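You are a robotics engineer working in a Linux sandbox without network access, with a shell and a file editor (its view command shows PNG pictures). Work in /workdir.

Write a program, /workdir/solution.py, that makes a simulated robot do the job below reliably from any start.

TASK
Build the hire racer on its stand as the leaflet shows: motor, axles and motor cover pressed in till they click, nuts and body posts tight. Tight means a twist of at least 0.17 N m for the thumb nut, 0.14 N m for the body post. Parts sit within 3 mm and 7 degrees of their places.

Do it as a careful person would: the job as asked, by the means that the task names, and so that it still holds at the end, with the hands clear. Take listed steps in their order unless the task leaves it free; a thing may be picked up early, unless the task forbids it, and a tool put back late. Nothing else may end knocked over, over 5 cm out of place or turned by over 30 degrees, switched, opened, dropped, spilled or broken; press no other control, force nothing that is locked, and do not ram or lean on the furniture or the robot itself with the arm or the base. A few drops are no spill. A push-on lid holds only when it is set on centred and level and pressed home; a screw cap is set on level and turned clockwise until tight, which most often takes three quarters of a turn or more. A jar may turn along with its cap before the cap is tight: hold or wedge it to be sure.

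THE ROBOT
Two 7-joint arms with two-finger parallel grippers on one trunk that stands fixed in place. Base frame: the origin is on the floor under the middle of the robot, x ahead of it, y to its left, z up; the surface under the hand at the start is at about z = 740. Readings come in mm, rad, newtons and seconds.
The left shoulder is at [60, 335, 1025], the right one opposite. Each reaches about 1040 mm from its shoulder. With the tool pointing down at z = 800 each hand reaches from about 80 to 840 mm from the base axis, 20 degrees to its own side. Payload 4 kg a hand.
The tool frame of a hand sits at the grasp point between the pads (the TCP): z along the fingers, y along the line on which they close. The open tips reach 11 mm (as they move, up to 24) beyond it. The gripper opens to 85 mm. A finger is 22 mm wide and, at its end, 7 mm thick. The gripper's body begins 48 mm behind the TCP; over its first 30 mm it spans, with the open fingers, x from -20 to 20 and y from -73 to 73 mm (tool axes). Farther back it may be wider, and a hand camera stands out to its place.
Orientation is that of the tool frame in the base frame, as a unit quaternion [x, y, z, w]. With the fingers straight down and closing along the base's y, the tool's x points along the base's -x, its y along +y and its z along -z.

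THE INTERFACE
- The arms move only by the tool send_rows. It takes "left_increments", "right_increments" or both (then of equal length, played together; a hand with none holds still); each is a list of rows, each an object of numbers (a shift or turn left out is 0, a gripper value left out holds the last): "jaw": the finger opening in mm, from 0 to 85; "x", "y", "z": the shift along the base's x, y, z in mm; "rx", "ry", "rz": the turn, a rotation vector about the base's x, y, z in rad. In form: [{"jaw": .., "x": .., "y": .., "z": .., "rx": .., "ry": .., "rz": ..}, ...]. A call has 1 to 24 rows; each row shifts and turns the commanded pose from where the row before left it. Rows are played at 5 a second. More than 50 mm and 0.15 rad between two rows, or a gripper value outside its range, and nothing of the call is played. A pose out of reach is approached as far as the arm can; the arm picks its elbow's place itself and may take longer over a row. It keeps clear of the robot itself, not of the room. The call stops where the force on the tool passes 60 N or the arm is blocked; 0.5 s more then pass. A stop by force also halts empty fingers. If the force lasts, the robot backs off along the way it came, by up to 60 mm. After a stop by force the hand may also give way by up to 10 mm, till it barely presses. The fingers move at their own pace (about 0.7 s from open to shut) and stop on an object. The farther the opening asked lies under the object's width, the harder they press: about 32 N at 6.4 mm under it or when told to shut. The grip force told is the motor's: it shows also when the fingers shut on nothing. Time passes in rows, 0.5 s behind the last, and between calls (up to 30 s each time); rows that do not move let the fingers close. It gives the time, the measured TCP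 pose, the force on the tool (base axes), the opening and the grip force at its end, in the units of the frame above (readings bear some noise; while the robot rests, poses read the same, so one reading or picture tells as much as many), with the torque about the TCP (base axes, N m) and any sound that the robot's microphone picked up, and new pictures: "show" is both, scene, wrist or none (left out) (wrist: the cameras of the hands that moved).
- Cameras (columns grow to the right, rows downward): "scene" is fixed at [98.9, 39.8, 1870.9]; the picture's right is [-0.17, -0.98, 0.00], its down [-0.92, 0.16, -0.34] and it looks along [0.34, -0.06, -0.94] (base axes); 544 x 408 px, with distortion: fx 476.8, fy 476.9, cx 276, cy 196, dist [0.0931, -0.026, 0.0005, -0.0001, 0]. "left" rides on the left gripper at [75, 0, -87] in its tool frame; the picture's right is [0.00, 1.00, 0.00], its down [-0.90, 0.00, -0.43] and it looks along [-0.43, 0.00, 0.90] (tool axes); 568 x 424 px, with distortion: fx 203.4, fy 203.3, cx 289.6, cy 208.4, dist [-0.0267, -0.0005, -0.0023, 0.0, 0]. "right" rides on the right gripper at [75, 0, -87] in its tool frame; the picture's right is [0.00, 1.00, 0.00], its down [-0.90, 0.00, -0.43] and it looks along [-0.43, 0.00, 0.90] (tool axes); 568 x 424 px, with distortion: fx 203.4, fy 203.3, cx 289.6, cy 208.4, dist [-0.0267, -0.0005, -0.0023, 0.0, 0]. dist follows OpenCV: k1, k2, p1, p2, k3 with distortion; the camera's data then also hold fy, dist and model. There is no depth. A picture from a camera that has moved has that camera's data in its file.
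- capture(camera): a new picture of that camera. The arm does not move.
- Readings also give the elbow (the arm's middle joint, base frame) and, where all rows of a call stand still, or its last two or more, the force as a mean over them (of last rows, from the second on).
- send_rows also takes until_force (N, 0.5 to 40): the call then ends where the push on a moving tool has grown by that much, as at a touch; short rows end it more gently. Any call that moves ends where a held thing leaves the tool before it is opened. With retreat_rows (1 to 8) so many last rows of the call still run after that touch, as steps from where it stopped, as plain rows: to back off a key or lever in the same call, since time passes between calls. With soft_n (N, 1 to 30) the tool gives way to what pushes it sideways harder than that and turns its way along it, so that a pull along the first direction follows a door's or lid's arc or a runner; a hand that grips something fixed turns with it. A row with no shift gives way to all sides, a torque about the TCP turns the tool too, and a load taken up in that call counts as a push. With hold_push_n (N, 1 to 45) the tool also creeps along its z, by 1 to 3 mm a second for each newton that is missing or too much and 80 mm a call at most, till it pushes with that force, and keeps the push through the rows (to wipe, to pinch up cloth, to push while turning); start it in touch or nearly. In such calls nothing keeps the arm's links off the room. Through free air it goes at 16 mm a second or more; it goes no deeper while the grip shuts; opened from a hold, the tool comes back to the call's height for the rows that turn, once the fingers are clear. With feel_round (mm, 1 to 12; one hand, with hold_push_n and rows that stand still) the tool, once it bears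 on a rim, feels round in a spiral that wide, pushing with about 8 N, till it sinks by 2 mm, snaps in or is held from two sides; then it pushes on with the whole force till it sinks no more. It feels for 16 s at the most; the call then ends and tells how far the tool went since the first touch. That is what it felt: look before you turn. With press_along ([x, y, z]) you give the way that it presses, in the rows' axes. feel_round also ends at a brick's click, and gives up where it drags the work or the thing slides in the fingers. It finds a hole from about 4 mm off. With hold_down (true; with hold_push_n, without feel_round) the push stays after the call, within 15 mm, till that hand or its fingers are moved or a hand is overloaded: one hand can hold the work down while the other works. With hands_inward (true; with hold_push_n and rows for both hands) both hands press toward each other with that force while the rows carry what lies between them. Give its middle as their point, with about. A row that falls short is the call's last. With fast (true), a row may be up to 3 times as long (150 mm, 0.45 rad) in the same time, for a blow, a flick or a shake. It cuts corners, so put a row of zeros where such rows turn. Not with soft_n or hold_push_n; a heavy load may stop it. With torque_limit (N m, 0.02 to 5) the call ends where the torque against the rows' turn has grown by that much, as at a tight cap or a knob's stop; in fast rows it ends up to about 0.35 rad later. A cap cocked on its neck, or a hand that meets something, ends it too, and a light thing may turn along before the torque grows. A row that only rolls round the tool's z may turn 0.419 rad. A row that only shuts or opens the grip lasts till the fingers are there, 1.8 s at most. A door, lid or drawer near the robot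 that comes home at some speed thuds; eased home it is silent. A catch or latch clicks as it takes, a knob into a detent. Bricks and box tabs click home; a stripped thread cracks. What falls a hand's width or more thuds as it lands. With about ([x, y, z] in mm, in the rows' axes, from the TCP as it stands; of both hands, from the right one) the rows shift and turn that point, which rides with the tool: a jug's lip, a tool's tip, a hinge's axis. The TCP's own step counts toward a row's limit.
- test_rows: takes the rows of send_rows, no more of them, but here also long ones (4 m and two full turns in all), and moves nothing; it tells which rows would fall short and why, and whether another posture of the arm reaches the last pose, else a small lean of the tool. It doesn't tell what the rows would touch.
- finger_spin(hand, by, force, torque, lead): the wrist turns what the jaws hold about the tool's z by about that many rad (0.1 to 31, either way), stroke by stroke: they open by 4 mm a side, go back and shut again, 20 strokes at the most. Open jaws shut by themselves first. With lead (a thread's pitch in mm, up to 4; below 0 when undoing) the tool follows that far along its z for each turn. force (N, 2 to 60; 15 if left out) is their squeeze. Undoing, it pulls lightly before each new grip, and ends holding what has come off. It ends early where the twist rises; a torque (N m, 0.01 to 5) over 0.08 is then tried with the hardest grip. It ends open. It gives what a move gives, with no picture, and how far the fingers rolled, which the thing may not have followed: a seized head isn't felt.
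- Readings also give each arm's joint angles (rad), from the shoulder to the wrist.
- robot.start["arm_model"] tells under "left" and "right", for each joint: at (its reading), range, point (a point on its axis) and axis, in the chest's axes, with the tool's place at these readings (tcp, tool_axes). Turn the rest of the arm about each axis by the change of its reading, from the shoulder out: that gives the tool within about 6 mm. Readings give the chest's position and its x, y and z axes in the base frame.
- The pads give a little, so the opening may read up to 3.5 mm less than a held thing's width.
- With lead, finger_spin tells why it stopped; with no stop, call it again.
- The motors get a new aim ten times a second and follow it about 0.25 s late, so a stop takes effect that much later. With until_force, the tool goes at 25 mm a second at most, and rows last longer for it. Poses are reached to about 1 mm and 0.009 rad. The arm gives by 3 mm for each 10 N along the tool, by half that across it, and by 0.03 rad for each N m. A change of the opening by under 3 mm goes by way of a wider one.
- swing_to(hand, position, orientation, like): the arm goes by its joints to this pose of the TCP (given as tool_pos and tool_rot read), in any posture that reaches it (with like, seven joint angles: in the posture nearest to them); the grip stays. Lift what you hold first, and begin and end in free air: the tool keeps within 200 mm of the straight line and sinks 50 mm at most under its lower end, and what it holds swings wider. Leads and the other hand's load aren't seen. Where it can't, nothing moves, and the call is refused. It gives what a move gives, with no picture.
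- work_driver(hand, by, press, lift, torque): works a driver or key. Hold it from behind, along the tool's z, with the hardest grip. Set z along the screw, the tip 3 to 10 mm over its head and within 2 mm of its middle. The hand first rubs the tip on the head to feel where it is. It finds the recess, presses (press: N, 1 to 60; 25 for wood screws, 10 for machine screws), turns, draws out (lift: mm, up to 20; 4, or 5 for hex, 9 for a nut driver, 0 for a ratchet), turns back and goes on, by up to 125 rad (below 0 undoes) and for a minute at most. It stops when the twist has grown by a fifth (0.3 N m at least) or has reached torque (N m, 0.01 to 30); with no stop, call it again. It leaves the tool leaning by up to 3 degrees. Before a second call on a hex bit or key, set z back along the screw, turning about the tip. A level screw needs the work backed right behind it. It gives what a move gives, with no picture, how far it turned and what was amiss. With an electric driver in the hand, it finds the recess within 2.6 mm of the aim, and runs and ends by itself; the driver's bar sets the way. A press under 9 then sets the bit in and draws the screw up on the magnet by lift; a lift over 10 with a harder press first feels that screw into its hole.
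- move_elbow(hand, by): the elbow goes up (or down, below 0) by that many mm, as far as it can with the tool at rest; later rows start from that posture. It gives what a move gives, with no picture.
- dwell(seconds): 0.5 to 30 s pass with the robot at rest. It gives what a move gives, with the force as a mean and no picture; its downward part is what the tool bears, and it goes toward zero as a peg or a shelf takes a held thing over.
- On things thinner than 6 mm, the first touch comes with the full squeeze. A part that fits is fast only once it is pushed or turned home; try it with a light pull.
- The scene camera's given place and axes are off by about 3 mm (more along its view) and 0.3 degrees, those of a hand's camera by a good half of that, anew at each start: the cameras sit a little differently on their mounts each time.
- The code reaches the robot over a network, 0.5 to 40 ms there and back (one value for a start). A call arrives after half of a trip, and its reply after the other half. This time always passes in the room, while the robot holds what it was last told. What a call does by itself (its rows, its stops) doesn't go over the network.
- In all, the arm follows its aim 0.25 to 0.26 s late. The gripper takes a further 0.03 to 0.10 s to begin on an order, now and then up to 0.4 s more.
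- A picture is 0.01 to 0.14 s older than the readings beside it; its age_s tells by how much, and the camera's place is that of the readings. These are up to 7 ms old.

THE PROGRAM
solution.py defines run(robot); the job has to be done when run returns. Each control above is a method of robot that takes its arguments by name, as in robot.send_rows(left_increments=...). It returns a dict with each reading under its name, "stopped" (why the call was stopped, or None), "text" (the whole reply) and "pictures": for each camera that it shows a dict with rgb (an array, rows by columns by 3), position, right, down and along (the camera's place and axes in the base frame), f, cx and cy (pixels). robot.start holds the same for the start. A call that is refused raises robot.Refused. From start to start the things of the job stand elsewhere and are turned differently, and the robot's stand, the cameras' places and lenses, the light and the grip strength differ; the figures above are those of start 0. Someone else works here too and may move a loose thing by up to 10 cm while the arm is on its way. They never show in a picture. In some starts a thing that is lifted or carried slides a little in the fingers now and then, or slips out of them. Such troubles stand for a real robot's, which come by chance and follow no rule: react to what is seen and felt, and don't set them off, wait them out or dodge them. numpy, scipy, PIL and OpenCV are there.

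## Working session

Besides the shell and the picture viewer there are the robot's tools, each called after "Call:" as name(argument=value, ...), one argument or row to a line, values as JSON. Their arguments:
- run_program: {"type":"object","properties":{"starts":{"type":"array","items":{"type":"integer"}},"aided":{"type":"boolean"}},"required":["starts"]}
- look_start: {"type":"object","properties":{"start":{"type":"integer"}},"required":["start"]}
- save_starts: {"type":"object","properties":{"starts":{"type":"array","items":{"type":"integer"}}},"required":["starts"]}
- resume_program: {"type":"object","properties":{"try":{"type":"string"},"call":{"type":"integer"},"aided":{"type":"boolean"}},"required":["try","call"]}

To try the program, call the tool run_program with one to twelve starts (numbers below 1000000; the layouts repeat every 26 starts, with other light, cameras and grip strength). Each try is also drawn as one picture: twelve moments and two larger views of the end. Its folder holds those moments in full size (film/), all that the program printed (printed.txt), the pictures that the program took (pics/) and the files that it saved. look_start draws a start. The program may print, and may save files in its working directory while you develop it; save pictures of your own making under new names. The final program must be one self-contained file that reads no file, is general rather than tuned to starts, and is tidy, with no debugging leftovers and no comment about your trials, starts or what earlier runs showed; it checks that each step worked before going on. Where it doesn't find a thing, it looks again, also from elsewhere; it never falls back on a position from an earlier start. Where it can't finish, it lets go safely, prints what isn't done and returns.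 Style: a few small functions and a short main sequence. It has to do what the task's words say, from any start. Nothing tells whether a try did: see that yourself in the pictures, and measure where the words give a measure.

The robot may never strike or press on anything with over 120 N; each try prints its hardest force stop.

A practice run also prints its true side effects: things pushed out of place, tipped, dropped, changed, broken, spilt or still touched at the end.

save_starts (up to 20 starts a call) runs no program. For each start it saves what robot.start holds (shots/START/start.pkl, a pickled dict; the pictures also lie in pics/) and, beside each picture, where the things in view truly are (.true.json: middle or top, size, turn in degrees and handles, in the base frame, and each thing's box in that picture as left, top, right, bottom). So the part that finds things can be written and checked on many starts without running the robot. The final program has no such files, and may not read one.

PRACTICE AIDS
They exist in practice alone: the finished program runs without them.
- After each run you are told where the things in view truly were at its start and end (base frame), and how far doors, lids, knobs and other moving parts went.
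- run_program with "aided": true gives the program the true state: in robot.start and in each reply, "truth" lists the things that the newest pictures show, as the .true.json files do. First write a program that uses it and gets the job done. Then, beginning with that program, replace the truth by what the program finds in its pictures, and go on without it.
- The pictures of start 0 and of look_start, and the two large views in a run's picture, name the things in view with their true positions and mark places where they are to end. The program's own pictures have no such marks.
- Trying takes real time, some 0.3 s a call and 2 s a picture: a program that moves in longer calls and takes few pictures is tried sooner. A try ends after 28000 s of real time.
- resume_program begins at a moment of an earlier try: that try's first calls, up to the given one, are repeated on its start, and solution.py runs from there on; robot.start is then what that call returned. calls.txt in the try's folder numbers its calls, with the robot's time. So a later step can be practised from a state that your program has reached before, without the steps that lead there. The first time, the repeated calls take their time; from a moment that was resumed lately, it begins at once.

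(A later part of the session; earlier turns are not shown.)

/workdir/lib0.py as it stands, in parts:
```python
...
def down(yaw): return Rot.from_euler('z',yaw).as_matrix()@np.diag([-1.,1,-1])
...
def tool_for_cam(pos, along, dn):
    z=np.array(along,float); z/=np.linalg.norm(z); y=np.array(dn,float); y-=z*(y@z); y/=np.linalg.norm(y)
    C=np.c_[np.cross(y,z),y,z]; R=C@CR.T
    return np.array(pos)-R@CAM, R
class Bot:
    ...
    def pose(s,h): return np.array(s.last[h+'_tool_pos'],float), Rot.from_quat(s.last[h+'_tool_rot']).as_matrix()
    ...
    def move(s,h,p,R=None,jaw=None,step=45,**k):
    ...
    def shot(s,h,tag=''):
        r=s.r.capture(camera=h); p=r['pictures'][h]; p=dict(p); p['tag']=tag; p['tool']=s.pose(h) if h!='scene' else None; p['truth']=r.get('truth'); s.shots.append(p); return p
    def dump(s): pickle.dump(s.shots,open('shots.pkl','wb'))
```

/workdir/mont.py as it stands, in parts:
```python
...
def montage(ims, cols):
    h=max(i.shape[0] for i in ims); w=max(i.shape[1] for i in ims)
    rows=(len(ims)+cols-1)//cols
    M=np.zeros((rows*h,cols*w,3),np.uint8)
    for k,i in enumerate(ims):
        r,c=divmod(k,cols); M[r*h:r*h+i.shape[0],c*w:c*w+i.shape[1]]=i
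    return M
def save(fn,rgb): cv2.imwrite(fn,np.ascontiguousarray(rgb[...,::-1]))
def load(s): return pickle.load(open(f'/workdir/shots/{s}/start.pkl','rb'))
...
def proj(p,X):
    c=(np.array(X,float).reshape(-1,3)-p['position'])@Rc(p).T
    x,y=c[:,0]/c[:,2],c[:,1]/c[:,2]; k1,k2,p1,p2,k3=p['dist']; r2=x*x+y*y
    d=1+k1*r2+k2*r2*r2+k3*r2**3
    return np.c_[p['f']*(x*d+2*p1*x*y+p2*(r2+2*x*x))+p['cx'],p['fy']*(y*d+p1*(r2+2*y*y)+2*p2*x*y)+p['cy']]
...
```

View /workdir/v/a.png

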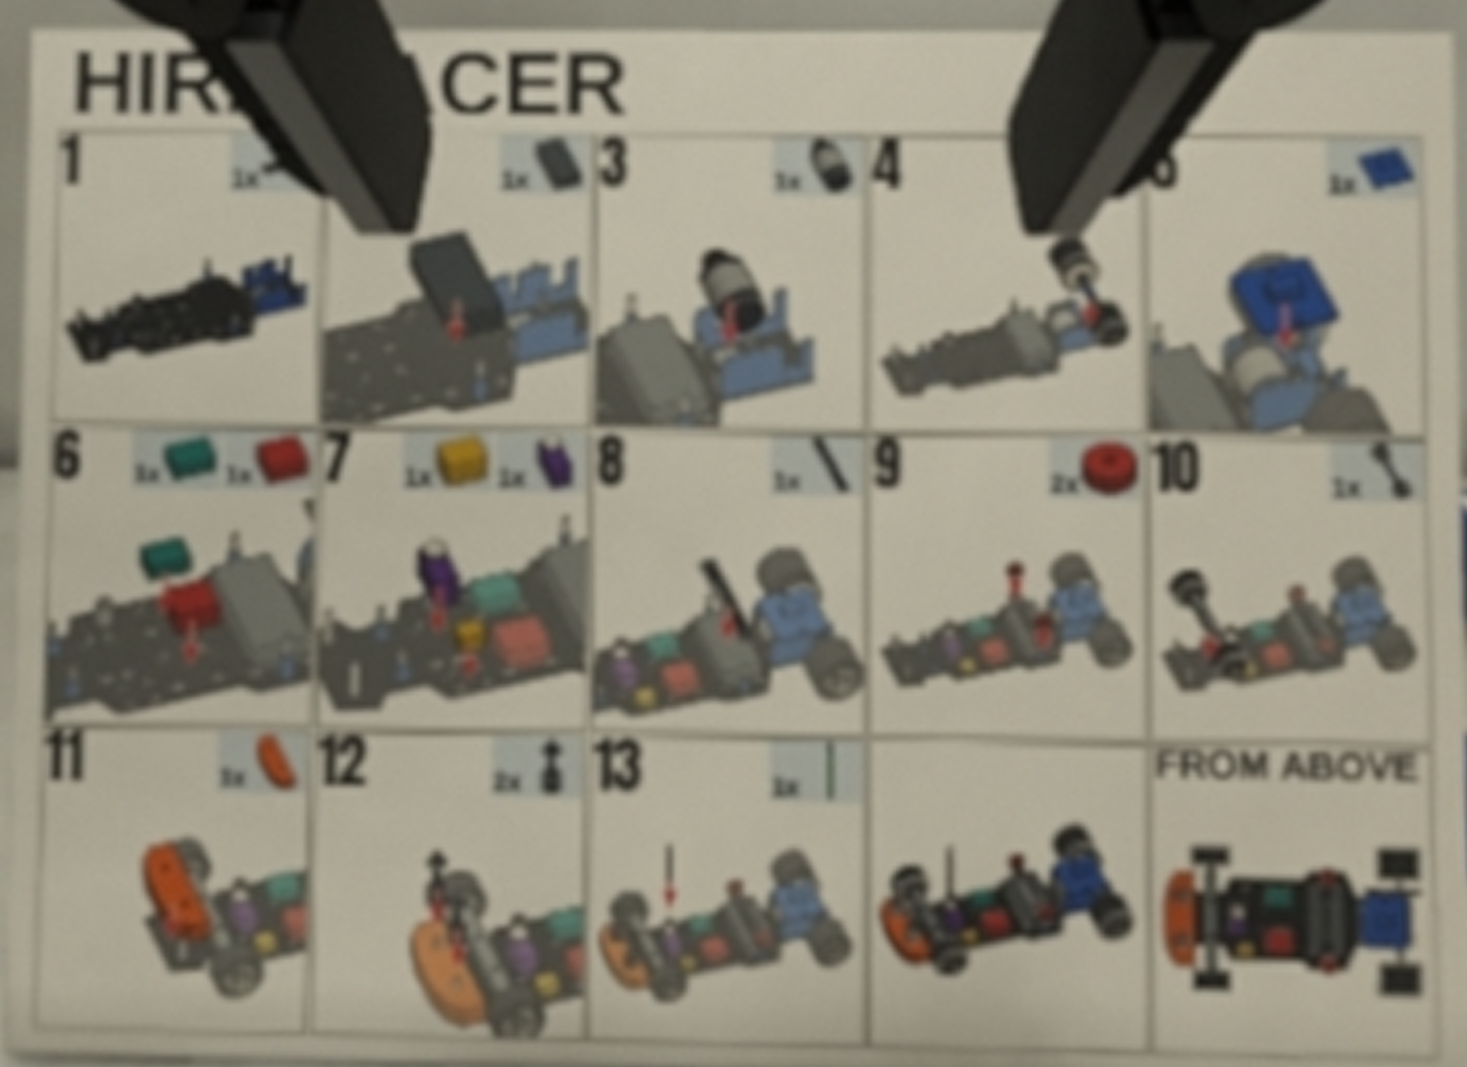

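View /workdir/v/l1.png

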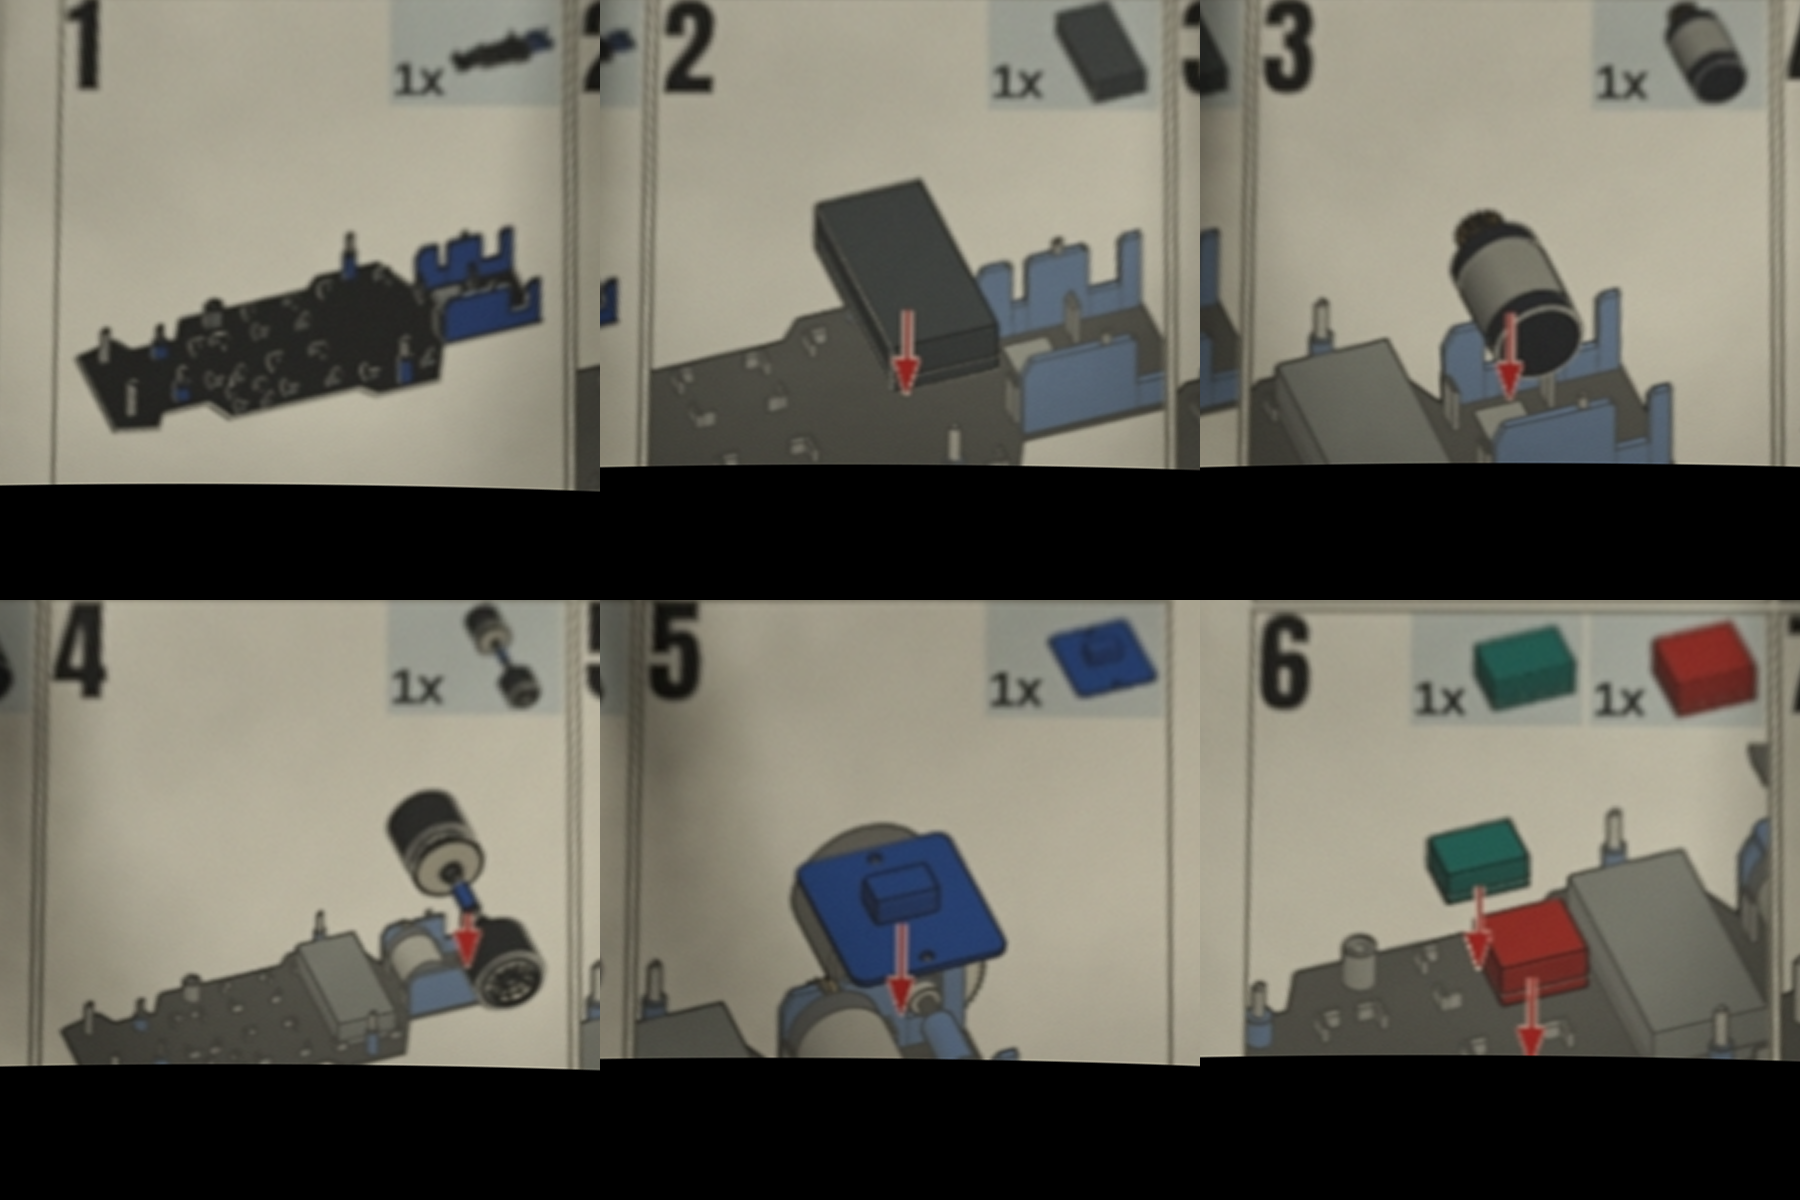

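View /workdir/v/l2.png

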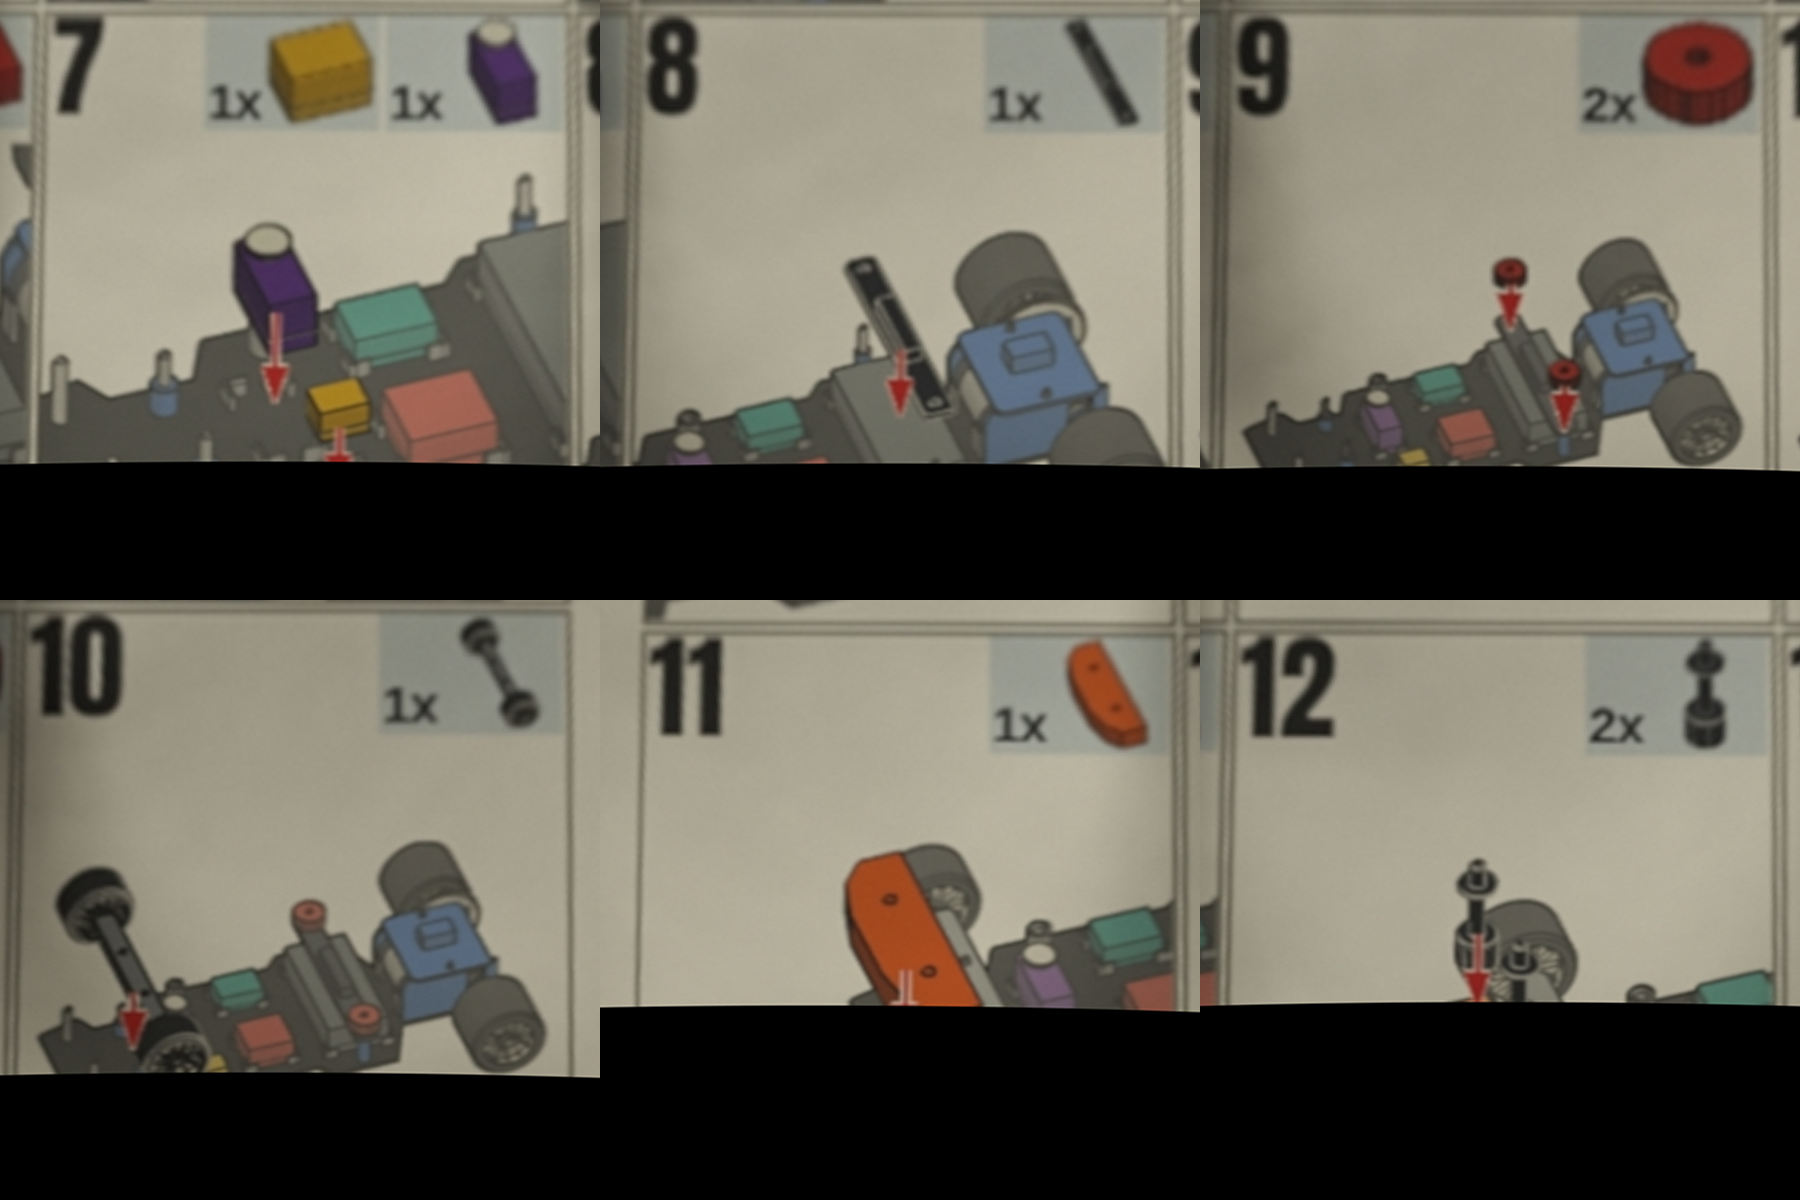

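View /workdir/v/l3.png

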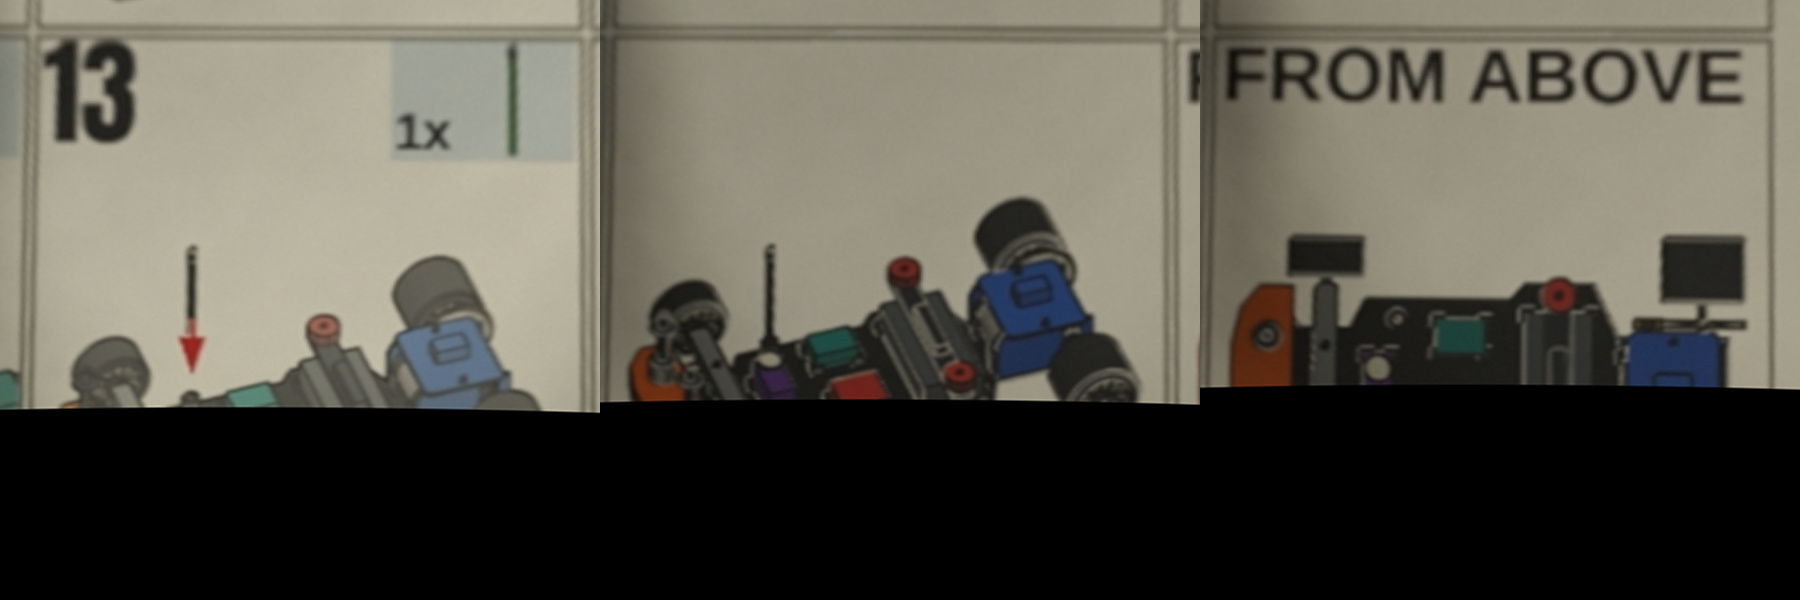

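View /workdir/runs/004_start0/film.png

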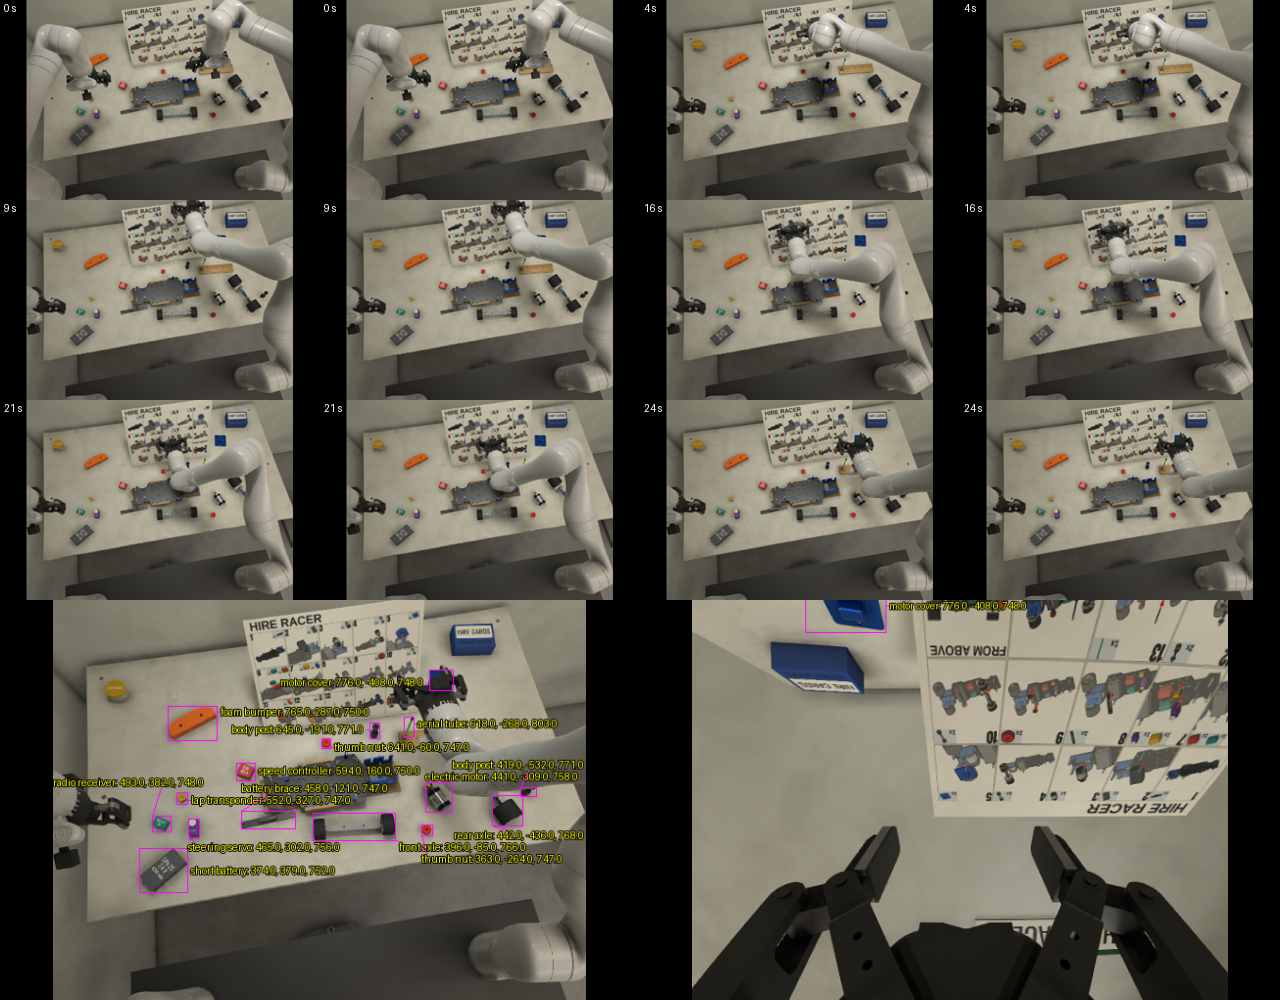

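View /workdir/v/m2.png

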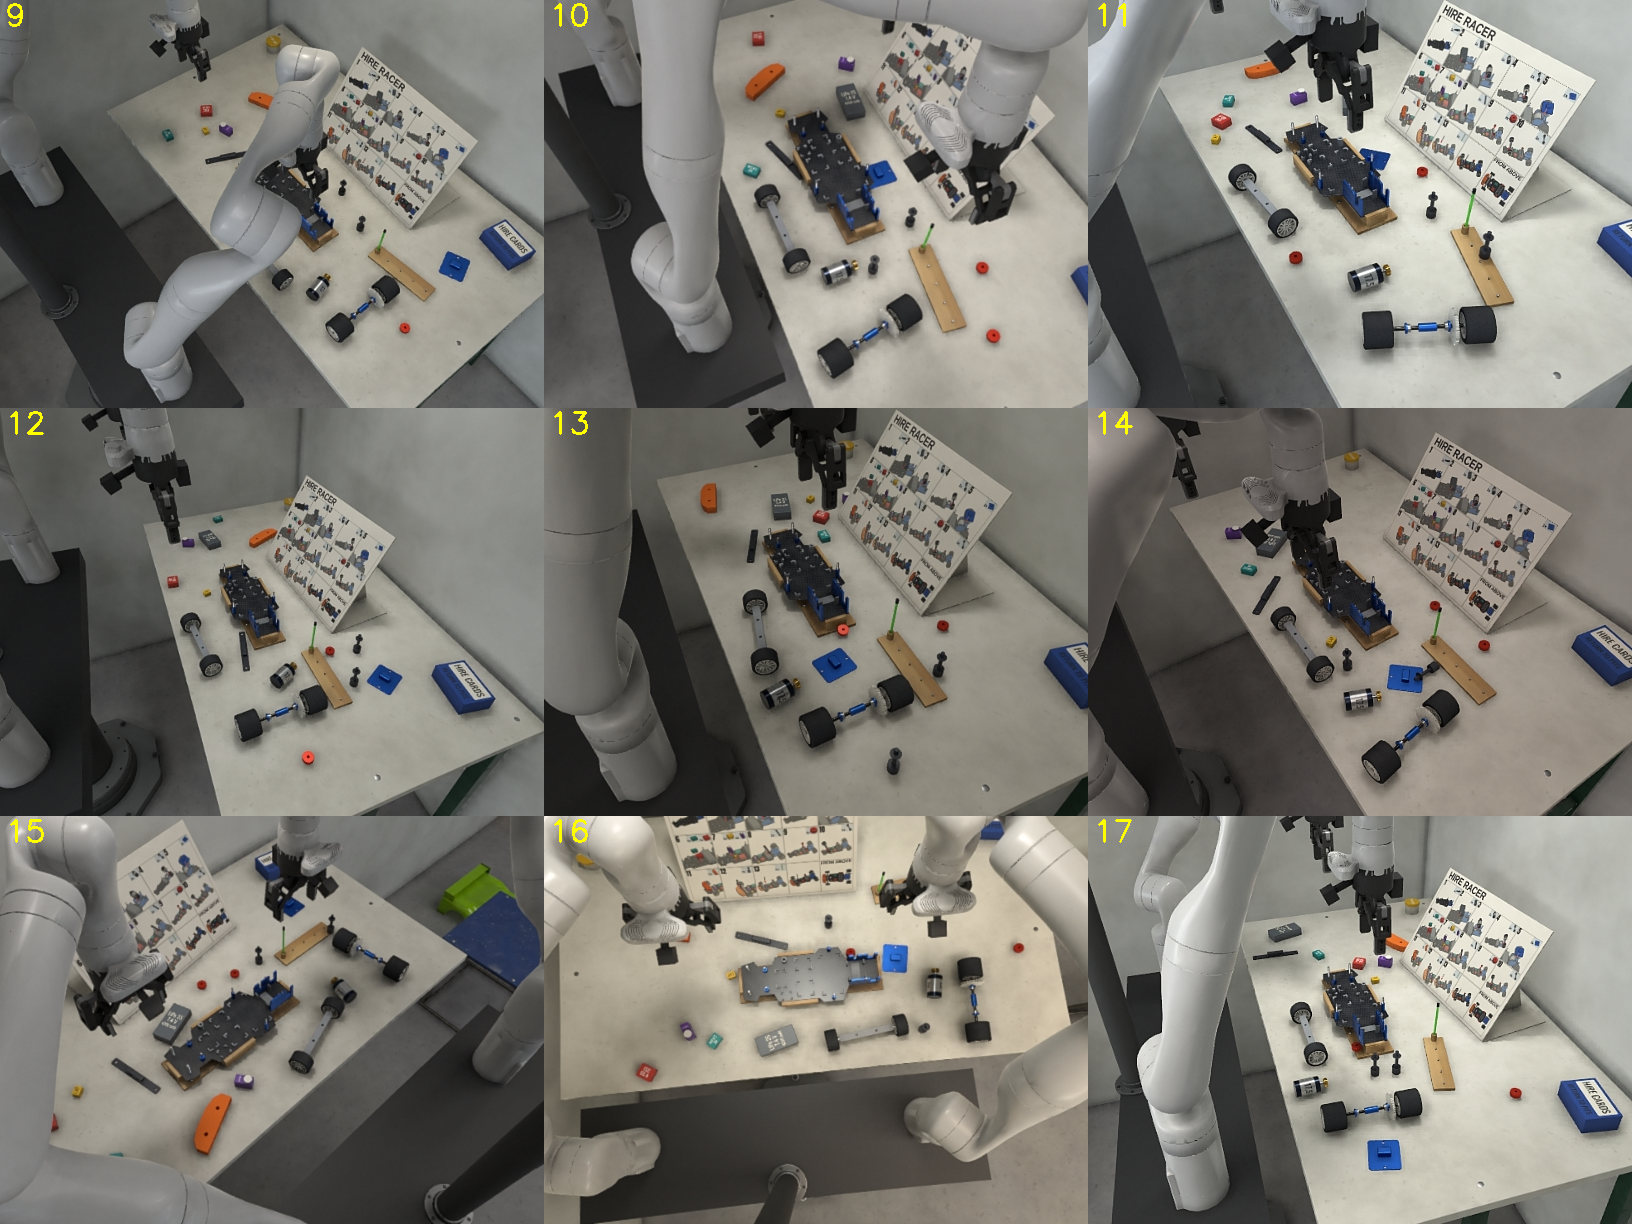

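```bash
cd /workdir; cat lib0.py > solution.py; cat >> solution.py <<'E'
def run(robot):
    b=Bot(robot)
    print(robot.start['truth'])
    b.move('left',[400,450,1050])
    def look(h,c,yaw,dist,tilt,tag):
        # camera at dist from c; tilt: lean of the view from vertical
        d=np.array([np.cos(yaw),np.sin(yaw),0]); al=d*np.sin(tilt)+np.array([0,0,-np.cos(tilt)])
        k=np.radians(12); cam=np.array(c)-al*dist
        al2=d*np.sin(tilt+k)+np.array([0,0,-np.cos(tilt+k)])
        p,R=tool_for_cam(cam,al2,d+[0,0,1])
        if p[2]<835: p[2]=835
        b.move(h,p,R); robot.dwell(seconds=.5); b.last=robot.dwell(seconds=.5)
        print(tag,p,b.pose(h)[0])
        b.shot(h,tag)
    for y in [-200,-140,-80,-20,40,100]:
        look('right',[527,y,770],0,160,0,('c',0,y))
    for y in [100,20,-70,-170]:
        look('right',[527,y,770],0,150,.6,('c',1,y))
    b.move('right',[480,-100,950],down(-1.5))
    for y in [-170,-70,20,100]:
        look('right',[527,y,770],-np.pi/2,160,.45,('c',2,y))
    b.move('right',[480,-100,950],down(-3.1))
    for y in [100,20,-70,-170]:
        look('right',[527,y,770],-np.pi,160,.35,('c',3,y))
    b.move('right',[480,-100,950],down(-4.6))
    for y in [-170,-70,20,100]:
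        look('right',[527,y,770],-1.5*np.pi,160,.35,('c',4,y))
    b.dump()
E
```

```text
(no output)
```

Call:
run_program(
  starts=[0],
  aided=true,
)

```text
start 0: the program ran to its end; ended at 85 s after 92 calls; force stops 0; side effects: none; picture: runs/005_start0/film.png
truly, at the start (base frame, mm): short battery middle [374.0, 379.0, 752.0], turned -146.0 degrees; steering servo middle [465.0, 302.0, 756.0], turned -95.0 degrees; speed controller middle [594.0, 160.0, 750.0], turned -120.0 degrees; radio receiver middle [493.0, 382.0, 748.0], turned 56.0 degrees; lap transponder middle [552.0, 327.0, 747.0], turned -158.0 degrees; battery brace middle [458.0, 121.0, 747.0], turned 93.0 degrees; foam bumper middle [765.0, 287.0, 750.0], turned 112.0 degrees; aerial tube middle [617.0, -264.0, 803.0], turned -95.0 degrees; electric motor middle [441.0, -309.0, 758.0], turned -68.0 degrees; rear axle middle [442.0, -436.0, 768.0], turned -70.0 degrees; front axle middle [396.0, -85.0, 766.0], turned -5.0 degrees; motor cover middle [776.0, -408.0, 748.0], turned -103.0 degrees; thumb nut middle [641.0, -60.0, 747.0], turned 57.0 degrees; thumb nut middle [363.0, -264.0, 747.0], turned -59.0 degrees; body post middle [419.0, -532.0, 771.0], turned -1.0 degrees; body post middle [645.0, -191.0, 771.0], turned 74.0 degrees
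truly, at the end (base frame, mm): short battery middle [374.0, 379.0, 752.0], turned -146.0 degrees; steering servo middle [465.0, 302.0, 756.0], turned -95.0 degrees; speed controller middle [594.0, 160.0, 750.0], turned -120.0 degrees; radio receiver middle [493.0, 382.0, 748.0], turned 56.0 degrees; lap transponder middle [552.0, 327.0, 747.0], turned -158.0 degrees; battery brace middle [458.0, 121.0, 747.0], turned 93.0 degrees; foam bumper middle [765.0, 287.0, 750.0], turned 112.0 degrees; aerial tube middle [617.0, -264.0, 803.0], turned -95.0 degrees; electric motor middle [441.0, -309.0, 758.0], turned -68.0 degrees; rear axle middle [442.0, -436.0, 768.0], turned -70.0 degrees; front axle middle [396.0, -85.0, 766.0], turned -5.0 degrees; motor cover middle [776.0, -408.0, 748.0], turned -103.0 degrees; thumb nut middle [641.0, -60.0, 747.0], turned 57.0 degrees; thumb nut middle [363.0, -264.0, 747.0], turned -59.0 degrees; body post middle [419.0, -532.0, 771.0], turned -1.0 degrees; body post middle [645.0, -191.0, 771.0], turned 74.0 degrees
 'front axle', 'centre': [396.0, -85.0, 766.0], 'size': [52.0, 196.0, 52.0], 'yaw': -5.0, 'tilt': 8, 'foot_top_z': [737.0, 795.0]}, {'name': 'motor cover', 'centre': [776.0, -408.0, 748.0], 'size': [62.0, 71.0, 16.0], 'yaw': -103.0, 'tilt': 0, 'foot_top_z': [740.0, 756.0]}, {'name': 'thumb nut', 'centre': [641.0, -60.0, 747.0], 'size': [24.0, 24.0, 14.0], 'yaw': 57.0, 'tilt': 0, 'foot_top_z': [740.0, 754.0]}, {'name': 'thumb nut', 'centre': [363.0, -264.0, 747.0], 'size': [24.0, 24.0, 14.0], 'yaw': -59.0, 'tilt': 0, 'foot_top_z': [740.0, 754.0]}, {'name': 'body post', 'centre': [419.0, -532.0, 771.0], 'size': [20.0, 20.0, 62.0], 'yaw': -1.0, 'tilt': 0, 'foot_top_z': [740.0, 802.0]}, {'name': 'body post', 'centre': [645.0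, -191.0, 771.0], 'size': [20.0, 20.0, 62.0], 'yaw': 74.0, 'tilt': 0, 'foot_top_z': [740.0, 802.0]}]
('c', 0, -200) [ 579.6201144 -200.         835.       ] [ 580.6 -199.4  836.2]
('c', 0, -140) [ 579.6201144 -140.         835.       ] [ 579.3 -139.8  833.9]
('c', 0, -80) [579.6201144 -80.        835.       ] [580.  -79.6 834.1]
('c', 0, -20) [579.6201144 -20.        835.       ] [579.5 -21.3 834.8]
('c', 0, 40) [579.6201144  40.        835.       ] [579.2  39.7 835.5]
('c', 0, 100) [579.6201144 100.        835.       ] [578.8  93.7 836.1]
('c', 1, 100) [543.38547362 100.         839.24133641] [542.5 100.8 838.6]
('c', 1, 20) [543.38547362  20.         839.24133641] [543.7  20.9 838.7]
('c', 1, -70) [543.38547362 -70.         839.24133641] [544.6 -70.8 839.1]
('c', 1, -170) [ 543.38547362 -170.          839.24133641] [ 542.6 -171.3  839.7]
('c', 2, -170) [ 527.         -192.19912308  845.01968729] [ 526.9 -189.1  844. ]
('c', 2, -70) [527.         -92.19912308 845.01968729] [528.1 -94.9 845.9]
('c', 2, 20) [527.          -2.19912308 845.01968729] [524.5  -0.9 844.1]
('c', 2, 100) [527.          77.80087692 845.01968729] [527.8  77.  844.2]
('c', 3, 100) [497.42230838 100.         842.42868703] [499.3 100.7 843.7]
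('c', 3, 20) [497.42230838  20.         842.42868703] [497.2  20.5 840.4]
('c', 3, -70) [497.42230838 -70.         842.42868703] [495.9 -71.  843.5]
('c', 3, -170) [ 497.42230838 -170.          842.42868703] [ 498.4 -167.8  841.6]
('c', 4, -170) [ 527.         -140.42230838  842.42868703] [ 527.8 -142.   841. ]
('c', 4, -70) [527.         -40.42230838 842.42868703] [525.8 -40.2 843.5]
('c', 4, 20) [527.          49.57769162 842.42868703] [524.7  48.9 841.7]
('c', 4, 100) [527.         129.57769162 842.42868703] [527.6 128.3 842.3]
```

```bash
cd /workdir; cat >> mont.py <<'E'
def ortho(p,x0,x1,y0,y1,z,res):
    # picture right = -y, picture up = +x
    Y,X=np.meshgrid(np.arange(y1,y0,-res),np.arange(x1,x0,-res))
    q=proj(p,np.c_[X.ravel(),Y.ravel(),np.full(X.size,z)]).reshape(*X.shape,2).astype(np.float32)
    return cv2.remap(p['rgb'],q[...,0],q[...,1],cv2.INTER_CUBIC)
def bright(im,g=.7): return (255*(im/255.)**g).astype(np.uint8)
E
python3 -c "
from mont import *
S=pickle.load(open('runs/005_start0/shots.pkl','rb'))
L=[bright(cv2.resize(S[i]['rgb'][:300,60:520],None,fx=2,fy=2,interpolation=cv2.INTER_CUBIC)) for i in range(len(S))]
save('v/a.png',montage([L[i] for i in (0,1,3,5)],2)); save('v/b.png',montage([L[i] for i in (6,7,8,9)],2));save('v/c.png',montage([L[i] for i in (10,13,17,18)],2))
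"
```

```text
(no output)
```

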